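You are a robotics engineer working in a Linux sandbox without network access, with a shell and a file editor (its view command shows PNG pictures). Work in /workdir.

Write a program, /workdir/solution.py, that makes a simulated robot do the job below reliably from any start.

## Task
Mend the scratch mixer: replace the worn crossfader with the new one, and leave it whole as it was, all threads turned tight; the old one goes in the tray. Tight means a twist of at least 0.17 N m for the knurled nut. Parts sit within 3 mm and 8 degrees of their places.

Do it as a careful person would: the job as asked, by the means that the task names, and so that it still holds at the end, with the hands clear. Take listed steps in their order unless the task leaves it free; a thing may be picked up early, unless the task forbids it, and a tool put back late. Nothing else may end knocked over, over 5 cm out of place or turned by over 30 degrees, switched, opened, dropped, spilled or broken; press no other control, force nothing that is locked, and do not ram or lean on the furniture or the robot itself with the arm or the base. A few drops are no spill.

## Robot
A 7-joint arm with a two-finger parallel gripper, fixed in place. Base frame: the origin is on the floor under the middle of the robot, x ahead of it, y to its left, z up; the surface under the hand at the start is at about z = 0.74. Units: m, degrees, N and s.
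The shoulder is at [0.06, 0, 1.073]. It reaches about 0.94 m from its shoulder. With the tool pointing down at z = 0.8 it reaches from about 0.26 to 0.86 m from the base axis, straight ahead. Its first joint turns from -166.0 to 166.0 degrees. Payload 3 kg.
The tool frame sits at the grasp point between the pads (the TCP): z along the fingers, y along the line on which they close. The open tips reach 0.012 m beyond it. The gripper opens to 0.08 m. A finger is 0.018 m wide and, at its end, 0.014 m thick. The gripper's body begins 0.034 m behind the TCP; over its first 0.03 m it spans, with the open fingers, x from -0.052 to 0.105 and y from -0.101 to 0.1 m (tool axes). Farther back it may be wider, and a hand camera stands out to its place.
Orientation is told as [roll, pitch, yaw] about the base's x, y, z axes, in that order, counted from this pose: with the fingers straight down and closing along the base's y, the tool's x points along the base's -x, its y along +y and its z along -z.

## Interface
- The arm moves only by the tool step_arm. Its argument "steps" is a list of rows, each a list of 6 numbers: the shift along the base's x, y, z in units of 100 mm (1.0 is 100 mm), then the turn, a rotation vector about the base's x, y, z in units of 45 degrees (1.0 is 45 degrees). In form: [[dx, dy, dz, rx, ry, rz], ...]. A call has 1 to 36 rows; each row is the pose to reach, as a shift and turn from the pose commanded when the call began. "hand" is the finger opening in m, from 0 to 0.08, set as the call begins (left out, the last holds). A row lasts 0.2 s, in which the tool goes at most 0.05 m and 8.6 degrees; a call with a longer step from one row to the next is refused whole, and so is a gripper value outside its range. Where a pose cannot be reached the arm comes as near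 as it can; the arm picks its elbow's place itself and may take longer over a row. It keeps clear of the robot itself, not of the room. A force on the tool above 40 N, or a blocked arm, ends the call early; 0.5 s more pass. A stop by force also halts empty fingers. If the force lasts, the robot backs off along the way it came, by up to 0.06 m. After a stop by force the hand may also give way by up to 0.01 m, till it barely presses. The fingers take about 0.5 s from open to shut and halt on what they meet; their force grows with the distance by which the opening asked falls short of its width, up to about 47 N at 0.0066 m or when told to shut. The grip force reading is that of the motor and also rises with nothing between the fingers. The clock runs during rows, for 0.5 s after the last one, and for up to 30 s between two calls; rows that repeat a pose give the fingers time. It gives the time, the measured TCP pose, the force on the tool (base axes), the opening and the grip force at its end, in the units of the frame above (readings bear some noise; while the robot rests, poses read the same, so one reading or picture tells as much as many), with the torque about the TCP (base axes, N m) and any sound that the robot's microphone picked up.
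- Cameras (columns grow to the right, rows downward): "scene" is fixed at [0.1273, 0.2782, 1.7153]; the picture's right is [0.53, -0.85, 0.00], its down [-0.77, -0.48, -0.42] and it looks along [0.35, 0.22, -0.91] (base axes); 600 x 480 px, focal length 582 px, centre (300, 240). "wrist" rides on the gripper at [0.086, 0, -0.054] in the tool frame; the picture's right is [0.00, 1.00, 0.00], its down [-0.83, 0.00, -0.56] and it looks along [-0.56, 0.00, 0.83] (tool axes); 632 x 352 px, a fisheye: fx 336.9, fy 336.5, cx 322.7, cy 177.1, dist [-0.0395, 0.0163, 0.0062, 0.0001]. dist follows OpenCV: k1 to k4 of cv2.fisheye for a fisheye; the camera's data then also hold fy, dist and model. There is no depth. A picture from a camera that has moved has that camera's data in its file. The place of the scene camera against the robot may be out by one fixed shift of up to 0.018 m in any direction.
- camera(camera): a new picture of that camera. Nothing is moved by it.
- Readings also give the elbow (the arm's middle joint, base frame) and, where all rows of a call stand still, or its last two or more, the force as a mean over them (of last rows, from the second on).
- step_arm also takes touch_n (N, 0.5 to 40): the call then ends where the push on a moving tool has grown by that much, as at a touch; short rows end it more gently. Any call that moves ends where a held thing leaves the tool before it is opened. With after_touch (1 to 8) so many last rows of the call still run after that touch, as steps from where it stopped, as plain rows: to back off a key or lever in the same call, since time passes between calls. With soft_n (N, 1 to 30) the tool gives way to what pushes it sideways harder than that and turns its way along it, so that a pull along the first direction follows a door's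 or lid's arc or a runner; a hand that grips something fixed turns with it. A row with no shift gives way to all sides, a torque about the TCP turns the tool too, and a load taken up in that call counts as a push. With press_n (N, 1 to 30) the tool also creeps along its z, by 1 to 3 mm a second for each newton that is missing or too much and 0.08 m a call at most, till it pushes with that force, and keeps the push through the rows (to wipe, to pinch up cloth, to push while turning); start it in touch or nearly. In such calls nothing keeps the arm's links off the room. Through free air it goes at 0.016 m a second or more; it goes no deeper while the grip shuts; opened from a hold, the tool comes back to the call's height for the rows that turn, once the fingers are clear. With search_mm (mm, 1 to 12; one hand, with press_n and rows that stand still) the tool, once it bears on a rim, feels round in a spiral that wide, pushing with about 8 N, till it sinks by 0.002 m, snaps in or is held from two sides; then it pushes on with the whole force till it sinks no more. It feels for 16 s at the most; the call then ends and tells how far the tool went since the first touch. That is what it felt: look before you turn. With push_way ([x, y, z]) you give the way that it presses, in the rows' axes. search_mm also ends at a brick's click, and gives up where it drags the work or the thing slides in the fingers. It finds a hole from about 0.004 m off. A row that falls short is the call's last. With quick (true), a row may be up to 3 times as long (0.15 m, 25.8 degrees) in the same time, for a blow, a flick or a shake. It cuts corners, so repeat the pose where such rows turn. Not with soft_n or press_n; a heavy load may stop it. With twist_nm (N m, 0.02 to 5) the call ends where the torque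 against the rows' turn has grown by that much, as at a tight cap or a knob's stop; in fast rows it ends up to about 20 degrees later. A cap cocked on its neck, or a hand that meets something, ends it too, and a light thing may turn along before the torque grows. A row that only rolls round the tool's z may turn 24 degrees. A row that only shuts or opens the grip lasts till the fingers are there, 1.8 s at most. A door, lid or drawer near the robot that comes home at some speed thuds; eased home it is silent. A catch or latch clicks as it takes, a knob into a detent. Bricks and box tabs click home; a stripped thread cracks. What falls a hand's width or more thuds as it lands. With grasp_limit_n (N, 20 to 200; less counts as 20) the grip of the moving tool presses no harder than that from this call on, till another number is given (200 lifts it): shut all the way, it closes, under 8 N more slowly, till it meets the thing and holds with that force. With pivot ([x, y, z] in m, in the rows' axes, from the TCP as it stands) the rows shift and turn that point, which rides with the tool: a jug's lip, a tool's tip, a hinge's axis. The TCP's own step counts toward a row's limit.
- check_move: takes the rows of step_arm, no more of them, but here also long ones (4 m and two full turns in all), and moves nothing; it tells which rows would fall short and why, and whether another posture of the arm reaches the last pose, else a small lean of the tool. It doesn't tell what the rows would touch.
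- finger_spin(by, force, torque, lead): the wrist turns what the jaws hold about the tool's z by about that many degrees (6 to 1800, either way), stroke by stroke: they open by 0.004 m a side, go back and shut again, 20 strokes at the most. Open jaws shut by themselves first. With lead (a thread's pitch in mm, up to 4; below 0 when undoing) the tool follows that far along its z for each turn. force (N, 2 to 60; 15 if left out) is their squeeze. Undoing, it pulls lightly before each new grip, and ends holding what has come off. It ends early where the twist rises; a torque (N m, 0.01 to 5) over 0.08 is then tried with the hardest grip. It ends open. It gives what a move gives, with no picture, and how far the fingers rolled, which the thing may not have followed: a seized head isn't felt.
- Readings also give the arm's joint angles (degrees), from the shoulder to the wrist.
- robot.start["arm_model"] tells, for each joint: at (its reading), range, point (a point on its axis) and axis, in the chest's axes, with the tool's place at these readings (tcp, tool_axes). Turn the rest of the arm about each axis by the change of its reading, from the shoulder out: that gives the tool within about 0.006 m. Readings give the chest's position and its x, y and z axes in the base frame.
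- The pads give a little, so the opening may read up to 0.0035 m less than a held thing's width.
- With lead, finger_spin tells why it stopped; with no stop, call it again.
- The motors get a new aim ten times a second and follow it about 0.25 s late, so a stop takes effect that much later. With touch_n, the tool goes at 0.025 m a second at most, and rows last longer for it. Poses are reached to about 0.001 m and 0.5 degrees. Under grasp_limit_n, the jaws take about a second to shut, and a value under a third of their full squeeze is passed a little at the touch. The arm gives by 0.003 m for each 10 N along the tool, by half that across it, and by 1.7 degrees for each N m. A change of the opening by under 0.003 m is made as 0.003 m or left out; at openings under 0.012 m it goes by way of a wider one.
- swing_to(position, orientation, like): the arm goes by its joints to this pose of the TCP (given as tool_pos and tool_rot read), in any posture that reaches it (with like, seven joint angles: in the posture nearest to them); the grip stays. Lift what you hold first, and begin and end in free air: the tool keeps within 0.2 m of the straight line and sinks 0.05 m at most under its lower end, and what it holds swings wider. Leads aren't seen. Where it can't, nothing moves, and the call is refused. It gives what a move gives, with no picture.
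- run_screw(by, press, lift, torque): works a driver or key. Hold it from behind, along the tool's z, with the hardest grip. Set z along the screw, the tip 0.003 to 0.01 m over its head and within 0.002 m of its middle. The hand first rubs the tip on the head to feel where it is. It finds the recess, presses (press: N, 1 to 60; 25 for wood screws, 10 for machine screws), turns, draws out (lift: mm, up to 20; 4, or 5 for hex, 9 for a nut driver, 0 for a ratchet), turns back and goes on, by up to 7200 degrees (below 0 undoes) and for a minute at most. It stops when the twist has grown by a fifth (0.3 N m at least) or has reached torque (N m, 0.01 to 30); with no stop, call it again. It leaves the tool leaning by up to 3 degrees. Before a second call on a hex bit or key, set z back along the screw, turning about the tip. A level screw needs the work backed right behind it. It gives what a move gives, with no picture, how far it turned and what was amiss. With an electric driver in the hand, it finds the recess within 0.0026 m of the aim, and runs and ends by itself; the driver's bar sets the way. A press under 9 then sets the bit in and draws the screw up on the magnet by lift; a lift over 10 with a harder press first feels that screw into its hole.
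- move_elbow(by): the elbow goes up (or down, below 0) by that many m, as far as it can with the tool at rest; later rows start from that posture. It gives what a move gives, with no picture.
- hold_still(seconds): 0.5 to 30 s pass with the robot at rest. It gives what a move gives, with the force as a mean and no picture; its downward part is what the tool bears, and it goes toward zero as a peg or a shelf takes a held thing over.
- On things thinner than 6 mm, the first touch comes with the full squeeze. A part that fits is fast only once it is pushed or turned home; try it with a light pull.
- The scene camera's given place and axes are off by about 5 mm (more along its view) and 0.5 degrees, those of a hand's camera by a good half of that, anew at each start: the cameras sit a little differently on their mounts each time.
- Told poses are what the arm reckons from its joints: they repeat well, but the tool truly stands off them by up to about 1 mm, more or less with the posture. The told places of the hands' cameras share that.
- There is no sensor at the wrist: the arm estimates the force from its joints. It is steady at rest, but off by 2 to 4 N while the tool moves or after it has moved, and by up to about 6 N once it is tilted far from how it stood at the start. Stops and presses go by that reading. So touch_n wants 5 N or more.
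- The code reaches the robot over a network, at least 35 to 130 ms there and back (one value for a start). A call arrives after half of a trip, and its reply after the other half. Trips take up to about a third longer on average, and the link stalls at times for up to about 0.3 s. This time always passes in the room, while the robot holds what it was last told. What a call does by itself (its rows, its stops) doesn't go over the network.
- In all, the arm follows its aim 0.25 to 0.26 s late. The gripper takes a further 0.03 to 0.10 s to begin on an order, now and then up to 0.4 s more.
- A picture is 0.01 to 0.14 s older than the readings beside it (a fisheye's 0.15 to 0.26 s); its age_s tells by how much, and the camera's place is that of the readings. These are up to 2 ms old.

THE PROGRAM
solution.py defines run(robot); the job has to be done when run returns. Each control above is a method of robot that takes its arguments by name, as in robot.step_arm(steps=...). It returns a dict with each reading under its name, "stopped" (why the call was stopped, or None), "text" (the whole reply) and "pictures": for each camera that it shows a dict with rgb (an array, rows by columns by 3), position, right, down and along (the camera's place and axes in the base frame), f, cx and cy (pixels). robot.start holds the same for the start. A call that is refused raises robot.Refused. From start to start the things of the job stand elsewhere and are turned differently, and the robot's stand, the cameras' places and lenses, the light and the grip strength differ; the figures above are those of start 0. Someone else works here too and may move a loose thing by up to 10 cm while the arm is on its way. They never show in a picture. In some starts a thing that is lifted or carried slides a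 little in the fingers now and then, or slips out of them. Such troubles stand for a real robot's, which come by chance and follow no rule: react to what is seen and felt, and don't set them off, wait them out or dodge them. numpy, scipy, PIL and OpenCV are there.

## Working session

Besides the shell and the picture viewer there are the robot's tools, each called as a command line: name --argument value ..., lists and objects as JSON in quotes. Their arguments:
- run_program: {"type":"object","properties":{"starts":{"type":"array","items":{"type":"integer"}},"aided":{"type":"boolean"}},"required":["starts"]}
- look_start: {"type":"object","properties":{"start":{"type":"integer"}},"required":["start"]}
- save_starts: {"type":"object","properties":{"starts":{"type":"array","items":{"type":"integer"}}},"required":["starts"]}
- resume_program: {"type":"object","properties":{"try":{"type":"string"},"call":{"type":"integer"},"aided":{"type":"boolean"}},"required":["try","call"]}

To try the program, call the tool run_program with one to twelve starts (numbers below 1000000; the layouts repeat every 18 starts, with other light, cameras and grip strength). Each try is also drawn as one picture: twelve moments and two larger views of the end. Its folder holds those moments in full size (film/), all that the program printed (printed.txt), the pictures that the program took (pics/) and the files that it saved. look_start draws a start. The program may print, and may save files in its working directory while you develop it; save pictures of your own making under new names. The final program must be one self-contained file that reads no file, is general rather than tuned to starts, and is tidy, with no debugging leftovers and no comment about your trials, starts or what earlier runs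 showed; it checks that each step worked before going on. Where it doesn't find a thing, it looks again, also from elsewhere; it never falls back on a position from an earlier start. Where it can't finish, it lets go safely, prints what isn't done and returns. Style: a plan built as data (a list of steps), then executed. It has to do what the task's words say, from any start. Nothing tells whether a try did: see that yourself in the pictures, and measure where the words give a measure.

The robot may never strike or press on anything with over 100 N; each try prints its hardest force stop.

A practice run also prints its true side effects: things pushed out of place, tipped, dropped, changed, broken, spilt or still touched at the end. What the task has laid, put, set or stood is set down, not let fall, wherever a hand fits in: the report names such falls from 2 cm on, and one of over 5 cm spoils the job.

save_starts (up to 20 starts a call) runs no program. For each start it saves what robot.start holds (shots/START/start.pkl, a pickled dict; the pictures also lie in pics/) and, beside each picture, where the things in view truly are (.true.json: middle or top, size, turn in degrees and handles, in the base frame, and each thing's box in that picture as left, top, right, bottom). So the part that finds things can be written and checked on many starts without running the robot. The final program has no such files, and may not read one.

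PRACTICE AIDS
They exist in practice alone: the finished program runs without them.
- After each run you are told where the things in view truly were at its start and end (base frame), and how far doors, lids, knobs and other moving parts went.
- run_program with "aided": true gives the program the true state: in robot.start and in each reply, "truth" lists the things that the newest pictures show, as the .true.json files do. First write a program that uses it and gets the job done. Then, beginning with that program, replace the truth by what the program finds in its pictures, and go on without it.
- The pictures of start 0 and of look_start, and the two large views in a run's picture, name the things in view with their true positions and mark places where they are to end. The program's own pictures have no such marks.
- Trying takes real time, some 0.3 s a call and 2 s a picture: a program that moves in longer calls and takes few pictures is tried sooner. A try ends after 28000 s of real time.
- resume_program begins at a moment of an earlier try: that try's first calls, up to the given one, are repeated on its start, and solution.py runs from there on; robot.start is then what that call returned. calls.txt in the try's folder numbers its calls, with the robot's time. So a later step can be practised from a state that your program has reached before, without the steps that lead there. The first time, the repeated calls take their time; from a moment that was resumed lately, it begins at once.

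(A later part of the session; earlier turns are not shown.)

resume_program --try "035_start59" --call 45 --aided true

```text
start 59: the program ran to its end; ended at 125 s after 41 calls; force stops 0; side effects: none; picture: runs/037_start59/film.png
truly, at the start (base frame, m): scratch mixer middle [0.583, 0.288, 0.781], turned -89.0 degrees; fader cover middle [0.507, 0.286, 0.804], turned -89.0 degrees; fader cap middle [0.507, 0.286, 0.824], turned -89.0 degrees; new crossfader middle [0.486, 0.094, 0.751], turned 109.0 degrees; knurled nut middle [0.506, 0.337, 0.82], turned -89.0 degrees; knurled nut middle [0.508, 0.235, 0.82], turned -89.0 degrees; worn crossfader middle [0.507, 0.286, 0.805], turned -89.0 degrees; scrap tray top [0.59, 0.522, 0.744], turned -90.0 degrees; scratch mixer channel two fader middle [0.613, 0.249, 0.801], slid to 0.036 (shut 0.0, open 0.045); scratch mixer channel one fader middle [0.611, 0.329, 0.801], slid to 0.036 (shut 0.0, open 0.045); scratch mixer channel two gain knob middle [0.666, 0.226, 0.803], turned to 0.0 degrees (shut -140.0, open 140.0); spare part holder middle [0.585, 0.11, 0.747], turned -90.0 degrees; scratch mixer channel one gain knob middle [0.663, 0.354, 0.803], turned to 0.0 degrees (shut -140.0, open 140.0)
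truly, at the end (base frame, m): scratch mixer middle [0.583, 0.288, 0.781], turned -89.0 degrees; fader cover middle [0.507, 0.286, 0.804], turned -89.0 degrees; fader cap middle [0.658, 0.066, 0.749], turned -75.0 degrees; new crossfader middle [0.486, 0.094, 0.751], turned 109.0 degrees; knurled nut middle [0.505, 0.337, 0.82], turned -89.0 degrees; knurled nut middle [0.508, 0.235, 0.82], turned -89.0 degrees; worn crossfader middle [0.507, 0.286, 0.805], turned -89.0 degrees; scrap tray top [0.59, 0.522, 0.744], turned -90.0 degrees; spare part holder middle [0.585, 0.11, 0.747], turned -90.0 degrees; scratch mixer channel two gain knob middle [0.666, 0.226, 0.803], turned to -0.0 degrees (shut -140.0, open 140.0); grille cap middle [0.63, -0.11, 0.75], turned -90.0 degrees; ear pad middle [0.725, -0.115, 0.749], turned -90.0 degrees; scratch mixer channel two fader middle [0.613, 0.249, 0.801], slid to 0.036 (shut 0.0, open 0.045); speaker driver middle [0.535, -0.11, 0.748], turned -90.0 degrees; leaflet middle [0.881, 0.179, 0.873], turned -77.0 degrees; scratch mixer channel one fader middle [0.611, 0.329, 0.801], slid to 0.036 (shut 0.0, open 0.045)
truly, parts that move: scratch mixer channel two fader slides from 0 (shut) to 45 (open) mm: 36 at the start, 36 to 36 on the way, 36 at the end; scratch mixer channel one fader slides from 0 (shut) to 45 (open) mm: 36 at the start, 36 to 36 on the way, 36 at the end; scratch mixer channel two gain knob turns from -140 (shut) to 140 (open) degrees: 0 at the start, 0 to 0 on the way, -0 at the end; scratch mixer channel one gain knob turns from -140 (shut) to 140 (open) degrees: 0 at the start, 0 to 0 on the way, -0 at the end
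pull off the cap True
```

```bash
cd /workdir && grep -v " view " runs/037_start59/log.txt | head -40 | cut -c1-200
```

```text
[  0    0.0] ===== pull off the cap
[  1    0.0] chose cost 0.07 (best 0.07) (509.0 225.6 865.0 yaw -156.1 tilt 180.0) wind -45
[  2   61.8]    x2 {'hand': 0.08} [509.4, 225.4, 865.5] [0.0, -0.4, 23.9] F [0.7, 2.7, -0.9] gap 79.7 J 54 14 -26 137 12 30 -6 
[  3   61.8] sightings cap [('0.46', '(476.1 198.7 806.9 yaw 90.3 tilt 90.0)'), ('0.38', '(560.2 229.2 806.9 yaw 105.9 tilt 90.0)'), ('0.37', '(508.1 264.1 820.5 yaw -124.5 tilt 90.0)')]
[  3   61.8] shows cap False 0.28 ['0.46', '0.38', '0.37', '0.41', '0.34'] (509.0 225.6 852.9 yaw -79.5 tilt 0.1) TRUE d=[2.0, -41.4, 40.4] yaw 91.0 tilt 110
[  4   61.8] chose cost 0.08 (best 0.08) (454.1 201.3 865.0 yaw -156.1 tilt 180.0) wind -45
[  5   67.0]    x3 {'hand': 0.08} [454.3, 201.4, 865.2] [0.4, 0.1, 23.9] F [-0.3, 1.0, -0.9] gap 79.7 J 56 6 -28 148 7 26 -2 
[  6   67.0] sightings cap [('0.51', '(508.9 261.0 820.5 yaw -136.0 tilt 90.0)'), ('0.51', '(509.1 261.1 820.5 yaw -136.2 tilt 90.0)'), ('0.40', '(502.9 200.7 806.9 yaw 76.5 tilt 90.0)'), ('0.38', '(5
[  6   67.0] shows cap True 0.00 ['0.51', '0.51', '0.40', '0.38', '0.37', '0.36', '0.34', '0.70', '0.70'] (507.7 260.3 823.1 yaw 90.1 tilt 108.2) TRUE d=[0.7, 1.4, -0.5] yaw 91.0 tilt 110
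[  6   67.0] none of cost 20.27
[  7   67.0] chose cost 0.79 (best 0.79) (507.7 270.1 827.3 yaw -90.0 tilt 161.8) wind 17
[  8   72.5]    x6 {'hand': 0.0445} [507.5, 270.3, 882.3] [0.1, 18.0, 89.9] F [-0.5, 1.1, -1.3] gap 45.0 J 57 18 -22 124 -9 48 -47 
[  9   72.5] shows cap True 0.73 [] (507.5 259.7 823.1 yaw 90.9 tilt 108.2) TRUE d=[0.3, 0.8, -0.5] yaw 91.0 tilt 110
[ 10   73.7]    x2 {'hand': 0.0445} [508.0, 269.3, 882.5] [-0.3, 18.4, 90.6] F [-2.0, 1.9, 0.4] gap 45.0 J 57 18 -23 125 -10 48 -47 
[ 11   78.1]    x19 {'touch_n': 7} [507.7, 269.2, 827.2] [0.1, 18.0, 90.7] F [-1.4, 1.5, 2.6] gap 45.0 J 55 25 -20 125 -8 41 -48 
[ 12   79.6]    x1 {'hand': 0} [507.4, 269.0, 827.7] [0.0, 18.0, 90.7] F [-0.8, 1.3, 1.3] gap 23.6 J 55 25 -20 125 -8 41 -47 stopped in row 1: the held thing left the tool; the commanded pose is now t
[ 13   79.6] in hand cap True [0.77, 0.77, 0.77] off [-0.6  0.   0.2] [0. 0. 0.] TRUE d=[0.4, 0.8, -0.5] yaw 91.0 tilt 110
[ 14   81.3]    x5  [506.7, 269.3, 882.6] [0.0, 18.0, 90.7] F [-0.6, 2.7, -1.8] gap 23.6 J 56 18 -21 125 -11 48 -47 
[ 15   81.3] chose cost 0.65 (best 0.65) (498.0 -1.7 758.5 yaw 90.0 tilt 124.0) wind -135
[ 16   87.0]    x21  [497.8, 8.3, 809.2] [0.0, -0.2, -89.6] F [-0.8, 3.1, 0.5] gap 23.6 J 44 19 -37 146 33 21 66 
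[ 17   87.0] in hand cap True [0.77, 0.84, 0.84] off [-0.6  0.   0.2] [0. 0. 0.] TRUE d=[0.8, 0.2, -0.0] yaw -86.0 tilt 91
[ 18   88.2]    x2  [498.0, 8.6, 779.6] [0.0, -0.2, -90.2] F [-0.5, -0.1, -0.3] gap 23.6 J 39 24 -30 144 41 18 61 
[ 19   90.9]    x12 {'touch_n': 7} [498.4, 8.6, 754.7] [0.0, -0.2, -90.1] F [-0.3, 2.9, 0.0] gap 23.6 J 34 28 -24 142 46 15 57 stopped in row 11: TOUCH
[ 20   91.9]    x1 {'hand': 0.0445} [498.4, 8.6, 754.7] [0.0, -0.2, -90.1] F [0.0, 2.9, -0.7] gap 44.6 J 34 28 -24 142 46 15 57 
[ 21   93.5]    x5  [497.6, 8.2, 809.8] [0.0, -0.2, -90.1] F [1.2, 2.0, -1.0] gap 44.6 J 44 19 -37 146 33 20 67 
[ 22   93.5] shows cap True 0.61 [] (498.5 17.3 747.5 yaw 90.0 tilt 89.8) TRUE d=[0.5, 0.7, 0.5] yaw -90.0 tilt 90
[ 23   93.5] chose cost 0.01 (best 0.01) (498.5 8.7 865.0 yaw -134.0 tilt 180.0) wind 0
[ 24   96.9]    x12 {'hand': 0.08} [498.4, 9.1, 865.1] [0.1, 0.4, 46.0] F [-3.0, -0.3, -0.6] gap 79.7 J 34 5 -32 149 6 26 -49 
[ 25   96.9] sightings cap [('0.54', '(497.9 16.8 747.5 yaw 45.6 tilt 90.0)')]
[ 25   96.9] shows cap True 0.54 ['0.54', '0.46'] (497.9 16.8 747.5 yaw 90.6 tilt 89.8) TRUE d=[-0.0, 0.3, 0.5] yaw -90.0 tilt 90
[ 26   96.9] chose cost 0.40 (best 0.40) (498.1 -0.7 758.6 yaw 90.6 tilt 124.2) wind -134
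[ 27  101.1]    x14 {'hand': 0.0445} [498.3, -0.7, 813.4] [-0.1, 55.9, -89.5] F [-2.1, 1.6, -1.1] gap 44.6 J 18 31 -36 132 72 79 17 
[ 28  101.1] shows cap True 0.79 [] (498.2 17.7 747.5 yaw 89.7 tilt 89.8) TRUE d=[0.2, 1.2, 0.5] yaw -90.0 tilt 90
[ 29  102.3]    x2 {'hand': 0.0445} [498.3, 0.2, 813.3] [-0.2, 55.8, -90.5] F [-1.9, 1.5, -0.5] gap 44.6 J 18 30 -36 132 73 78 17 
[ 30  106.7]    x19 {'touch_n': 7} [498.0, 0.1, 759.1] [-0.1, 55.8, -90.5] F [-1.5, -0.6, -1.4] gap 44.6 J 15 39 -32 129 77 78 12 
[ 31  108.5]    x1 {'hand': 0} [497.8, -0.0, 758.8] [-0.1, 55.8, -90.5] F [-1.5, -0.4, -1.4] gap 23.2 J 15 39 -32 129 77 78 12 
[ 32  108.5] in hand cap True [0.95, 0.76, 0.89] off [-1.8 -0.1  1. ] [ 0.2 -3.3 -0.1] TRUE d=[0.8, 0.8, -1.8] yaw -62.0 tilt 90
[ 33  110.3]    x5  [497.8, 0.0, 813.7] [-0.1, 55.8, -90.5] F [-2.8, 0.6, -1.7] gap 23.2 J 19 30 -36 132 73 78 17 
[ 34  110.3] chose cost 0.60 (best 0.60) (658.0 67.3 754.0 yaw -165.0 tilt 180.0) wind -36
[ 35  118.0]    x31  [661.4, 55.4, 812.8] [-0.1, -30.7, 105.1] F [-2.0, -1.0, -1.6] gap 23.2 J 1 36 -3 105 40 54 -134 
```

```bash
cd /workdir && cat build.sh && ./build.sh && wc -l solution.py src/*.py && ls
```

```text
#!/bin/bash
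cd /workdir
if [ "$1" = final ]; then cat src/[a-z]_*.py > solution.py; else cat src/[a-z]_*.py dev/hook.py $1 > solution.py; fi
python3 -c "import ast;ast.parse(open('solution.py').read())" && wc -l solution.py
1731 solution.py
  1731 solution.py
   101 src/a_head.py
   152 src/b_shapes.py
   332 src/c_eye.py
   104 src/d_bench.py
   204 src/e_arm.py
   115 src/f_parts.py
   282 src/g_shop.py
   154 src/h_hand.py
   215 src/i_job.py
  3390 total
build.sh
dev
old
pics
runs
shots
solution.py
src
start0
```

```bash
cd /workdir && cat src/a_head.py src/b_shapes.py src/c_eye.py
```

```text
"""Replace the worn crossfader of a scratch mixer and put the mixer together again.

Things are found by fitting models of them to the pictures. The job is the list PLAN at the
end of the file; every step looks first, checks its own result and is tried again if need be.
Lengths are in metres and angles in degrees, except in the part drawings (millimetres).
A pose is a 4 x 4 matrix in the base frame.
"""
import contextlib
import copy
from collections import namedtuple

import cv2
import numpy as np
from scipy import ndimage
from scipy.spatial.transform import Rotation

TABLE_Z = 0.74
UP = np.array([0.0, 0.0, 1.0])


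# ------------------------------------------------------------------ poses

def shift(x=0.0, y=0.0, z=0.0):
    pose = np.eye(4)
    pose[:3, 3] = x, y, z
    return pose


def turn(x=0.0, y=0.0, z=0.0):
    """The pose that turns by this rotation vector."""
    pose = np.eye(4)
    pose[:3, :3] = Rotation.from_rotvec([x, y, z], degrees=True).as_matrix()
    return pose


def inverse(pose):
    return np.linalg.inv(pose)


def apply(pose, points):
    return np.asarray(points) @ pose[:3, :3].T + pose[:3, 3]


def place_of(pose):
    return pose[..., :3, 3].copy()


def turn_between(first, second):
    """The rotation vector, in base axes, that takes the first pose's axes to the second's."""
    return Rotation.from_matrix(second[:3, :3] @ first[:3, :3].T).as_rotvec(degrees=True)


def angle_between(first, second):
    return np.degrees(np.arccos(np.clip(np.dot(unit(first), unit(second)), -1, 1)))


def nudged(pose, change):
    """The pose shifted and turned about its own origin, both in base axes."""
    result = turn(*change[3:]) @ pose
    result[:3, 3] = pose[:3, 3] + change[:3]
    return result


def unit(vectors):
    vectors = np.asarray(vectors, float)
    return vectors / np.maximum(np.linalg.norm(vectors, axis=-1, keepdims=True), 1e-12)


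def bearing(vector):
    return np.degrees(np.arctan2(vector[..., 1], vector[..., 0]))


def heading(angle):
    return np.array([np.cos(np.radians(angle)), np.sin(np.radians(angle)), 0.0])


def wrap(angle, period=360.0):
    return (angle + period / 2) % period - period / 2


def apart(first, second):
    """The level distance between two places."""
    return np.linalg.norm(np.asarray(first)[..., :2] - np.asarray(second)[..., :2], axis=-1)


def radius_of(place):
    return apart(place, (0, 0))


def raised(pose, by):
    return shift(z=by) @ pose


def at_least(pose, level):
    return raised(pose, max(0.0, level - pose[2, 3]))


def spun(pose, angle):
    """The pose turned about the upright through its own origin."""
    return nudged(pose, [0, 0, 0, 0, 0, angle])


# ------------------------------------------------------------------ part drawings

def circle(diameter, x=0.0, y=0.0, sides=16):
    angles = (np.arange(sides) + 0.5) * 2 * np.pi / sides
    radius = diameter / 2 / np.cos(np.pi / sides)
    return np.stack([x + radius * np.cos(angles), y + radius * np.sin(angles)], 1)


def rectangle(length, width, x=0.0, y=0.0, corner=0.0):
    signs = np.array([[1, 1], [-1, 1], [-1, -1], [1, -1]])
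    corners = signs * [length / 2 - corner, width / 2 - corner] + [x, y]
    return np.repeat(corners, 3, 0) + circle(2 * corner, sides=12) if corner else corners


class Shape:
    """Convex solids with a colour each, and points along their edges."""

    SPACING = 3.0

    def __init__(self, **fields):
        self.__dict__.update(fields)

    @classmethod
    def prism(cls, outline, low, high, colour, top=None, contrast=0, traced=True):
        """A solid between two outlines. Contrast marks print lighter (+1) or darker (-1)."""
        below = np.c_[outline, np.full(len(outline), low)]
        above = np.c_[outline if top is None else top, np.full(len(outline), high)]
        sides = unit(np.cross(np.roll(below, -1, 0) - below, above - below))
        edges = []
        for i, side in enumerate(sides):
            after = (i + 1) % len(sides)
            edges.append((above[i], above[after], side, UP))
            if not contrast:
                edges.append((below[i], below[after], side, -UP))
                edges.append((below[i], above[i], side, sides[i - 1]))
        rows = []
        for start, end, face, other in edges if traced else []:
            length = np.linalg.norm(end - start)
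            count = int(np.ceil(length / max(cls.SPACING, length / 24))) if length > 1.0 else 0
            for part in (np.arange(count) + 0.5) / max(count, 1):
                point = (start + part * (end - start)) / 1000
                rows.append([point, (end - start) / length, face, other])
        rows = np.reshape(rows, (-1, 4, 3))
        levels = np.r_[(sides * below).sum(1), high, -low] / 1000
        return cls(normals=np.vstack([sides, UP, -UP]), levels=levels,
                   counts=np.array([len(levels)]), colours=np.array([colour]),
                   corners=np.vstack([below, above]) / 1000, points=rows[:, 0],
                   directions=rows[:, 1:], contrasts=np.full(len(rows), contrast))

    @classmethod
    def marking(cls, outline, level, contrast):
        return cls.prism(outline, level - 0.05, level + 0.05, "any", contrast=contrast)

    @classmethod
    def join(cls, *shapes):
        return cls(**{name: np.concatenate([vars(shape)[name] for shape in shapes])
                      for name in vars(shapes[0])})

    def at(self, pose):
        normals = self.normals @ pose[:3, :3].T
        moved = dict(normals=normals, levels=self.levels + normals @ pose[:3, 3],
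                     corners=apply(pose, self.corners), points=apply(pose, self.points),
                     directions=self.directions @ pose[:3, :3].T)
        return Shape(**{**vars(self), **moved})

    def cast(self, origin, rays):
        """How far each unit ray goes before it hits, and which solid it hits."""
        slope = (rays @ self.normals.T).astype(np.float32)
        slope[slope == 0] = 1e-9
        reach = (self.levels - self.normals @ origin).astype(np.float32) / slope
        starts = np.cumsum(self.counts) - self.counts
        enter = np.maximum.reduceat(np.where(slope < 0, reach, -np.inf), starts, axis=1)
        leave = np.minimum.reduceat(np.where(slope > 0, reach, np.inf), starts, axis=1)
        hits = np.where((enter < leave) & (enter > 0), enter, np.inf)
        return hits.min(1), hits.argmin(1)

    def solids(self):
        """The corners of each solid: those of its lower outline, then those of its upper."""
        return np.split(self.corners, np.cumsum(2 * (self.counts - 2))[:-1])

    def middle(self):
        return (self.corners.min(0) + self.corners.max(0)) / 2

    def foot(self):
        return self.corners[:, 2].min()


MIXER_TOP, COVER_TOP, TRAY_FLOOR, NUT_HEIGHT = 0.055, 0.073, 0.004, 0.015
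# The mixer's other faders and knobs, which look much like the cap and are to be left alone.
CONTROLS = np.array([(-40, 106, 0), (40, 106, 0), (-64, 159, 0), (64, 159, 0)]) / 1000


def draw_mixer():
    """The origin is on the table, under the middle of the crossfader; y points to the back."""
    solids = [Shape.prism(rectangle(189.6, 219.8, y=76, corner=5), 4, 55, "black"),
              Shape.prism(rectangle(170, 200, y=76), 0, 4, "any", traced=False),
              Shape.marking(rectangle(176, 1.3, y=36), 55, +1)]
    for side in (-1, 1):
        solids += [Shape.prism(circle(4.8, 51 * side, sides=12), 55, 82.4, "any"),
                   Shape.prism(rectangle(14, 8, 40 * side, 106), 55, 67, "any", traced=False),
                   Shape.prism(circle(14, 64 * side, 159, 8), 55, 71, "any", traced=False),
                   Shape.marking(circle(10.2, 22 * side), 55, +1),
                   Shape.marking(circle(6.1, 22 * side), 55.1, -1)]
    return Shape.join(*solids)


def draw_cover():
    solids = [Shape.prism(rectangle(126, 40), 0, 18, "red"),
              Shape.marking(rectangle(56, 4.9), 18, -1)]
    for side in (-1, 1):
        solids.append(Shape.marking(circle(6, 51 * side), 18, -1))
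        solids += [Shape.marking(rectangle(1.1, 8, x, 12.5 * side), 18, +1)
                   for x in (-22.5, 0, 22.5)]
    return Shape.join(*solids)


def draw_nut():
    return Shape.join(Shape.prism(circle(14), 0, 5, "steel"),
                      Shape.prism(circle(24.1, sides=24), 5, 15, "steel"),
                      Shape.marking(circle(5.5), 15, -1))


def draw_cap():
    skirt = rectangle(15, 23.8, corner=1)
    return Shape.join(Shape.prism(skirt, 0, 10, "grey"),
                      Shape.prism(skirt, 10, 17, "grey", top=rectangle(10, 23.8, corner=1)),
                      Shape.marking(rectangle(1.2, 21.6), 17, -1))


def draw_fader(case, board):
    """The origin is under the middle of the circuit board, between the pins."""
    return Shape.join(Shape.prism(rectangle(73.8, 21.8), 0, 2.4, board),
                      Shape.prism(rectangle(73.8, 22), 2.4, 14, case),
                      Shape.prism(rectangle(8, 3), 14, 30, "steel"),
                      Shape.marking(rectangle(56, 3.8), 14, -1),
                      *[Shape.prism(circle(3.6, x, sides=12), -9.8, 0, "gold") for x in (-22, 22)])


def draw_tray():
    return Shape.prism(rectangle(124, 94, corner=8), 0, 25, "yellow",
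                       top=rectangle(130, 100, corner=8))


def draw_fingers(gap):
    """Both fingers in the tool frame, drawn a little large."""
    tip = rectangle(20, 18, y=500 * gap + 8.5)
    root = rectangle(30, 30, y=500 * gap + 33)
    finger = Shape.join(Shape.prism(tip, -16, 12, "any", traced=False),
                        Shape.prism(root, -40, -6, "any", top=tip, traced=False))
    return Shape.join(finger, finger.at(turn(z=180)))


# ------------------------------------------------------------------ seeing

# Log colours are told as lightness, greenness and warmth, counted from those of the table.
TONES = np.array([[1 / 3, 1 / 3, 1 / 3], [-0.5, 1.0, -0.5], [1.0, 0.0, -1.0]], np.float32)
SOFTNESS = np.array([0.3, 0.04, 0.1], np.float32)
EDGE_WEIGHTS = np.array([1.0, 2.5, 0.8], np.float32)
COLOURS = {
    "table": ((-9.0, -0.055, -0.25), (9.0, 0.075, 0.28)),
    "grey": ((-1.0, -0.22, -0.25), (9.0, -0.05, 0.3)),
    "black": ((-9.0, -0.24, -0.45), (-0.3, -0.04, 0.25)),
    "red": ((-9.0, -1.2, 0.3), (9.0, -0.27, 1.6)),
    "rust": ((-9.0, -0.25, 0.15), (0.2, 0.0, 0.85)),
    "board": ((-9.0, 0.07, -0.9), (9.0, 1.0, 0.3)),
    "gold": ((-9.0, -0.05, 0.35), (9.0, 1.0, 2.5)),
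    "yellow": ((-9.0, 0.02, 0.75), (9.0, 0.9, 2.5)),
}
# What a loose part can lie on, by its colour: the table, the tray, the mixer and the cover.
GROUNDS = {"table": 0.0, "yellow": TRAY_FLOOR, "black": MIXER_TOP, "red": COVER_TOP}
UNSEEN = 0.4


class View:
    """One picture with its camera. The screen is whatever stands in front: fingers, a load."""

    def __init__(self, picture, trim=np.eye(4), screen=None):
        self.told = np.eye(4)
        self.told[:3] = np.column_stack(
            [picture[key] for key in ("right", "down", "along", "position")])
        self.set_trim(trim)
        self.focal = np.array([picture["f"], picture.get("fy", picture["f"])])
        self.centre = np.array([picture["cx"], picture["cy"]])
        self.bend = picture["dist"] if picture.get("model") == "fisheye" else None
        self.screen = screen
        self.rgb = np.asarray(picture["rgb"], np.float32) + 2
        self.size = np.array(self.rgb.shape[1::-1])
        tones = np.log(cv2.GaussianBlur(self.rgb, (0, 0), 1.2)) @ TONES.T
        some = tones[::4, ::4].reshape(-1, 3)
        greenish = some[(abs(some[:, 1] - 0.16) < 0.08) & (abs(some[:, 2] - 0.15) < 0.35)]
        table = np.median(greenish, 0) if len(greenish) > 200 else [4.3, 0.14, 0.15]
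        self.tones = tones - np.float32(table)
        self.matches = {}

    def set_trim(self, trim):
        self.pose = self.told @ trim
        self.eye = place_of(self.pose)

    def behind(self, shape):
        """The same picture, with one more thing in the way."""
        view = copy.copy(self)
        view.screen, view.matches = Shape.join(self.screen, shape), {}
        return view

    def among(self, things):
        """The same picture, in which these known things pass for table."""
        plain = self.match("table")
        for corners, colour in zip(things.solids(), things.colours):
            as_expected = self.match(colour) if colour in GROUNDS else UNSEEN
            plain = np.maximum(plain, np.float32(as_expected) * self.outline([corners]))
        view = copy.copy(self)
        view.matches = {**self.matches, "table": plain}
        return view

    def bent(self, angle):
        square = angle * angle
        k1, k2, k3, k4 = self.bend
        return 1 + square * (k1 + square * (k2 + square * (k3 + square * k4)))

    def project(self, points):
        local = (np.asarray(points) - self.eye) @ self.pose[:3, :3]
        if self.bend is None:
            return local[..., :2] / np.maximum(local[..., 2:], 1e-6) * self.focal + self.centre
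        radius = np.maximum(np.hypot(local[..., :1], local[..., 1:2]), 1e-12)
        angle = np.arctan2(radius, local[..., 2:])
        return local[..., :2] * angle * self.bent(angle) / radius * self.focal + self.centre

    def rays(self, pixels):
        flat = (np.asarray(pixels) - self.centre) / self.focal
        depth = np.ones_like(flat[..., :1])
        if self.bend is not None:
            angle = radius = np.maximum(np.hypot(flat[..., :1], flat[..., 1:]), 1e-12)
            for _ in range(4):
                angle = radius / self.bent(angle)
            flat, depth = flat / radius * np.sin(angle), np.cos(angle)
        return unit(np.concatenate([flat, depth], -1)) @ self.pose[:3, :3].T

    def on_level(self, pixels, level):
        rays = self.rays(pixels)
        return self.eye + rays * (level - self.eye[2]) / np.minimum(rays[..., 2:], -1e-3)

    def inside(self, pixels, margin=2):
        return ((pixels >= margin) & (pixels <= self.size - 1 - margin)).all(-1)

    def outline(self, solids):
        """The pixels that the solids cover."""
        mask = np.zeros(self.size[::-1], np.uint8)
        for corners in solids:
            between = [corners + part * (np.roll(corners, step, 0) - corners)
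                       for part in (0, 0.25, 0.5, 0.75) for step in (1, len(corners) // 2)]
            pixels = np.clip(self.project(np.vstack(between)), -2000, 2000)
            cv2.fillConvexPoly(mask, cv2.convexHull(np.int32(pixels.round())), 1)
        return mask > 0

    def hidden(self):
        if "hidden" not in self.matches:
            self.matches["hidden"] = self.outline(self.screen.solids() if self.screen else [])
        return self.matches["hidden"]

    def match(self, colour):
        """For each pixel, from 0 to 1, how well it has this colour."""
        if colour not in self.matches:
            low, high = np.float32(COLOURS[colour])
            depth = np.minimum(self.tones - low, high - self.tones) / SOFTNESS
            agreement = np.clip(depth + 0.5, 0, 1)
            self.matches[colour] = agreement[..., 0] * agreement[..., 1] * agreement[..., 2]
            self.matches[colour][self.hidden()] = UNSEEN
        return self.matches[colour]

    def sample(self, image, pixels, outside=UNSEEN):
        """The image's values at a two-dimensional array of pixels."""
        return cv2.remap(image, np.float32(pixels), None, cv2.INTER_LINEAR,
                         borderMode=cv2.BORDER_CONSTANT, borderValue=outside)


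def pixel_grid(corner, counts, stride):
    columns, rows = np.meshgrid(np.arange(counts[0]), np.arange(counts[1]))
    return corner + stride * np.stack([columns, rows], -1)


def colour_search(view, shape, pose, reach):
    """Slide a shape by up to reach to where the colours fit best; gives the score and pose."""
    placed = shape.at(pose)
    middle = placed.middle()
    pixels = view.project(placed.corners)
    low, high = pixels.min(0), pixels.max(0)
    stride = max(1.0, np.sqrt(np.prod(high - low)) / 26)
    corner, counts = low - 3 * stride, np.int32((high - low) / stride) + 8
    rays = view.rays(pixel_grid(corner, counts, stride)).reshape(-1, 3)
    distance, solid = placed.cast(view.eye, rays)
    covered = np.isfinite(distance).reshape(counts[::-1])
    # Steel looks grey only where it faces up; its sides mirror what is around.
    tops = np.array([corners[:, 2].max() for corners in placed.solids()])[solid]
    on_top = view.eye[2] + np.minimum(distance, 9) * rays[:, 2] > tops - 0.002
    colours = placed.colours[solid]
    colours = np.where(colours == "steel", np.where(on_top, "grey", "any"), colours)
    colours = np.where(covered, colours.reshape(covered.shape), "any")
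    around = ndimage.binary_dilation(covered, iterations=3) & ~covered
    slack = int(reach * view.focal[0] / np.linalg.norm(middle - view.eye) / stride)
    window = pixel_grid(corner - slack * stride, counts + 2 * slack, stride)

    def agreement(colour, mask):
        seen = view.sample(view.match(colour), window)
        return cv2.matchTemplate(seen, np.float32(mask), cv2.TM_CCORR) / mask.sum()

    masks = {colour: colours == colour for colour in set(colours.flat) - {"any"}}
    if not masks:
        return 0.0, pose
    weights = {colour: np.sqrt(mask.sum()) for colour, mask in masks.items()}
    within = sum(weights[colour] * agreement(colour, mask) for colour, mask in masks.items())
    scores = within / sum(weights.values()) * (0.2 + 0.8 * agreement("table", around))
    row, column = np.unravel_index(scores.argmax(), scores.shape)
    pixel = view.project(middle) + stride * (np.array([column, row]) - slack)
    return max(float(scores.max()), 0.0), shift(*(view.on_level(pixel, middle[2]) - middle)) @ pose


def likely_places(view, colour, size, level, near, reach, allowed):
    """Places around near where a patch of this colour and size lies by itself."""
    cell = size / 8
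    steps = np.arange(-reach - size, reach + size, cell)
    points = np.stack(np.broadcast_arrays(near[0] + steps[:, None], near[1] + steps, level), -1)
    pixels = view.project(points)
    patch = ndimage.gaussian_filter(view.sample(view.match(colour), pixels, 0.0), 1.5)
    plain = view.sample(view.match("table"), pixels)
    wide, narrow = (width ** 2 * ndimage.uniform_filter(plain, width) for width in (17, 11))
    scores = np.sqrt(abs(patch)) * ((wide - narrow) / (17 ** 2 - 11 ** 2)) ** 2
    scores *= (patch > 0.08) & (apart(points, near) < reach) & allowed(points)
    scores[view.sample(np.float32(view.hidden()), pixels, 1.0) > 0] = 0
    peaks = (scores == ndimage.maximum_filter(scores, 7)) & (scores > 0.02)
    return points[peaks][np.argsort(-scores[peaks])[:5]]


def edge_profiles(view, placed, width):
    """The visible edge points, their normals in the picture, and the edge strength across."""
    offsets = placed.points - view.eye
    rays, distance = unit(offsets), np.linalg.norm(offsets, axis=1)
    tangents, faces, others = placed.directions.transpose(1, 0, 2)
    front, other_front = (rays * faces).sum(1) < 0, (rays * others).sum(1) < 0
    rounded = (faces * others).sum(1) > 0.85
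    pixels = view.project(placed.points)
    along = view.project(placed.points + 0.001 * tangents) - pixels
    chosen = np.flatnonzero(np.where(rounded, front != other_front, front | other_front)
                            & view.inside(pixels, 5)
                            & (np.linalg.norm(np.cross(rays, tangents), axis=1) > 0.25))
    blockers = placed if view.screen is None else Shape.join(placed, view.screen)
    chosen = chosen[blockers.cast(view.eye, rays[chosen])[0] > distance[chosen] - 0.0005]
    pixels, along = pixels[chosen], unit(along[chosen])
    normals = along[:, ::-1] * [1, -1]
    outward = view.project(placed.points[chosen] + 0.001 * faces[chosen]) - pixels
    normals *= np.where((normals * outward).sum(1, keepdims=True) < 0, -1, 1)
    steps = np.arange(-width - 1, width + 1.01, 0.5)
    if not len(chosen):
        return chosen, normals, steps[2:-2], np.zeros((0, len(steps) - 4))
    grid = pixels[:, None] + steps[:, None] * normals[:, None]
    strips = sum(cv2.remap(view.rgb, np.float32(grid + side * along[:, None]), None,
                           cv2.INTER_CUBIC, borderMode=cv2.BORDER_REPLICATE)
                 for side in (-2, -1, 0, 1, 2)) / 5
    slopes = (strips[:, 4:] + strips[:, 3:-1] - strips[:, 1:-3] - strips[:, :-4]) / 2
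    slopes = slopes / (strips.mean(1, keepdims=True) + 15) @ TONES.T * EDGE_WEIGHTS
    contrasts = placed.contrasts[chosen, None]
    strength = np.where(contrasts == 0, np.linalg.norm(slopes, axis=2),
                        np.maximum(-contrasts * slopes[..., 0], 0))
    return chosen, normals, steps[2:-2], strength


def edge_peaks(steps, strength):
    """Where each profile has an edge, and how much each edge counts (0 to 1)."""
    before, here, after = strength[:, :-2], strength[:, 1:-1], strength[:, 2:]
    is_peak = (here >= before) & (here > after)
    places = steps[1:-1] + 0.25 * (before - after) / np.minimum(before - 2 * here + after, -1e-9)
    floor = np.maximum(0.07, 2.0 * np.percentile(strength, 25, axis=1, keepdims=True))
    return np.where(is_peak, places, 0), is_peak * here ** 3 / (here ** 3 + floor ** 3)


def edge_fit(views, shape, pose, freedom, spreads=(6, 4, 2, 1, 0.7), axes=np.eye(3), trim=None):
    """Pull a shape onto the edges in the views, and with them the camera's trim if given.

    Freedom tells how far the pose may be off along and about the axes. Gives the
    pose, the share of the visible edges that the pictures bear out, and the trim.
    """
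    leeway = np.r_[freedom, [0.003] * 3 + [0.25] * 3 if trim is not None else np.zeros(6)]
    free = np.flatnonzero(leeway)
    state, support = np.zeros(12), 0.0

    def unpack(values):
        moved = nudged(pose, np.r_[axes @ values[:3], axes @ values[3:6]])
        return moved, None if trim is None else nudged(trim, values[6:])

    def seen_at(view, points, values):
        moved, trimmed = unpack(values)
        if trim is not None:
            view.set_trim(trimmed)
        return view.project(apply(moved, points))

    for spread in spreads:
        slopes, places, weights = [], [], []
        for view in views:
            seen_at(view, shape.points[:1], state)
            placed = shape.at(unpack(state)[0])
            chosen, normals, steps, strength = edge_profiles(view, placed, 4 + 2 * int(spread))
            trials = [seen_at(view, shape.points[chosen], state + 0.01 * leeway * np.eye(12)[i])
                      for i in free]
            base = seen_at(view, shape.points[chosen], state)
            slopes.append(100 * ((np.array(trials) - base) * normals).sum(2).T)
            peak_places, peak_weights = edge_peaks(steps, strength)
            places.append(peak_places)
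            weights.append(peak_weights)
        slopes, places, weights = np.vstack(slopes), np.vstack(places), np.vstack(weights)
        if len(slopes) < 12:
            return pose, 0.0, trim
        step = np.zeros(len(free))
        for _ in range(8):
            pull = weights * np.exp(-0.5 * ((places - (slopes @ step)[:, None]) / spread) ** 2)
            pull /= (pull.sum(1, keepdims=True) + 0.15) * (2 * spread) ** 2
            step = np.linalg.solve(slopes.T * pull.sum(1) @ slopes + np.eye(len(free)),
                                   slopes.T @ (pull * places).sum(1) - state[free] / leeway[free])
        state[free] += step * leeway[free]
        misses = places - (slopes @ step)[:, None]
        support = float((weights * np.exp(-0.5 * (misses / 1.2) ** 2)).max(1).mean())
    fitted, trimmed = unpack(state)
    return fitted, support, trimmed


FLAT, ASKEW = (0.01, 0.01, 0, 0, 0, 5), (0.01, 0.01, 0.006, 8, 8, 5)


def score_of(found):
    return found[0]


def support_of(fit):
    return fit[1]


def recognise(view, shape, guesses, reach, freedom=FLAT):
    """The best pose within reach of the guesses, with a score from 0 to 1."""
    guesses = [pose for pose in guesses
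               if view.inside(view.project(apply(pose, shape.middle())), -20)]
    rough = sorted((colour_search(view, shape, pose, reach) for pose in guesses),
                   key=score_of, reverse=True)
    best = (0.0, None)
    for score, pose in rough[:4]:
        if score > max(0.15, 0.7 * rough[0][0]):
            pose = max((colour_search(view, shape, spun(pose, angle), reach / 4)
                        for angle in (0, -4, 4, -8, 8)), key=score_of)[1]
            pose, support, _ = edge_fit([view], shape, pose, freedom)
            score = support * colour_search(view, shape, pose, 0)[0] ** 0.5
            best = max(best, (score, pose), key=score_of)
    return best


def propped(view, shape, pose):
    """The score and pose of a thing that seems to be at this pose but lies on something else."""
    sight = view.eye - apply(pose, shape.middle())
    found = [recognise(view, shape, [shift(*height * sight / sight[2]) @ pose @ turn(*tilt)],
                       0.015, ASKEW)
             for height in (0.005, 0.015)
             for tilt in ((0, 0), (15, 0), (-15, 0), (0, 10), (0, -10))]
    return max(found, key=score_of)


def resting_poses(shape, rests, place, level):
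    """Poses of a shape over a place; a rest is a tilt and the turns in which it looks unlike."""
    poses = []
    for tilt, yaws, *_ in rests:
        for yaw in yaws:
            placed = shape.at(turn(z=yaw) @ tilt)
            x, y = np.asarray(place)[:2] - placed.middle()[:2]
            poses.append(shift(x, y, level - placed.foot()) @ turn(z=yaw) @ tilt)
    return poses


def hunt(view, shape, rests, colour, level, near, reach, allowed=lambda places: True):
    """Look for a thing that rests in any way within reach of near; gives (score, pose) pairs."""
    extent = np.sort(np.ptp(shape.corners, axis=0))
    size = (extent[2] + extent[1]) / 2
    middle, found = level + extent[0] / 2, []
    for place in likely_places(view, colour, size, middle, near, reach, allowed):
        guesses = [resting_poses(shape, [rest], place, level) for rest in rests]
        found.append(max((recognise(view, shape, poses, size / 2) for poses in guesses),
                         key=score_of))
    return [(score, pose) for score, pose in found if pose is not None]
```

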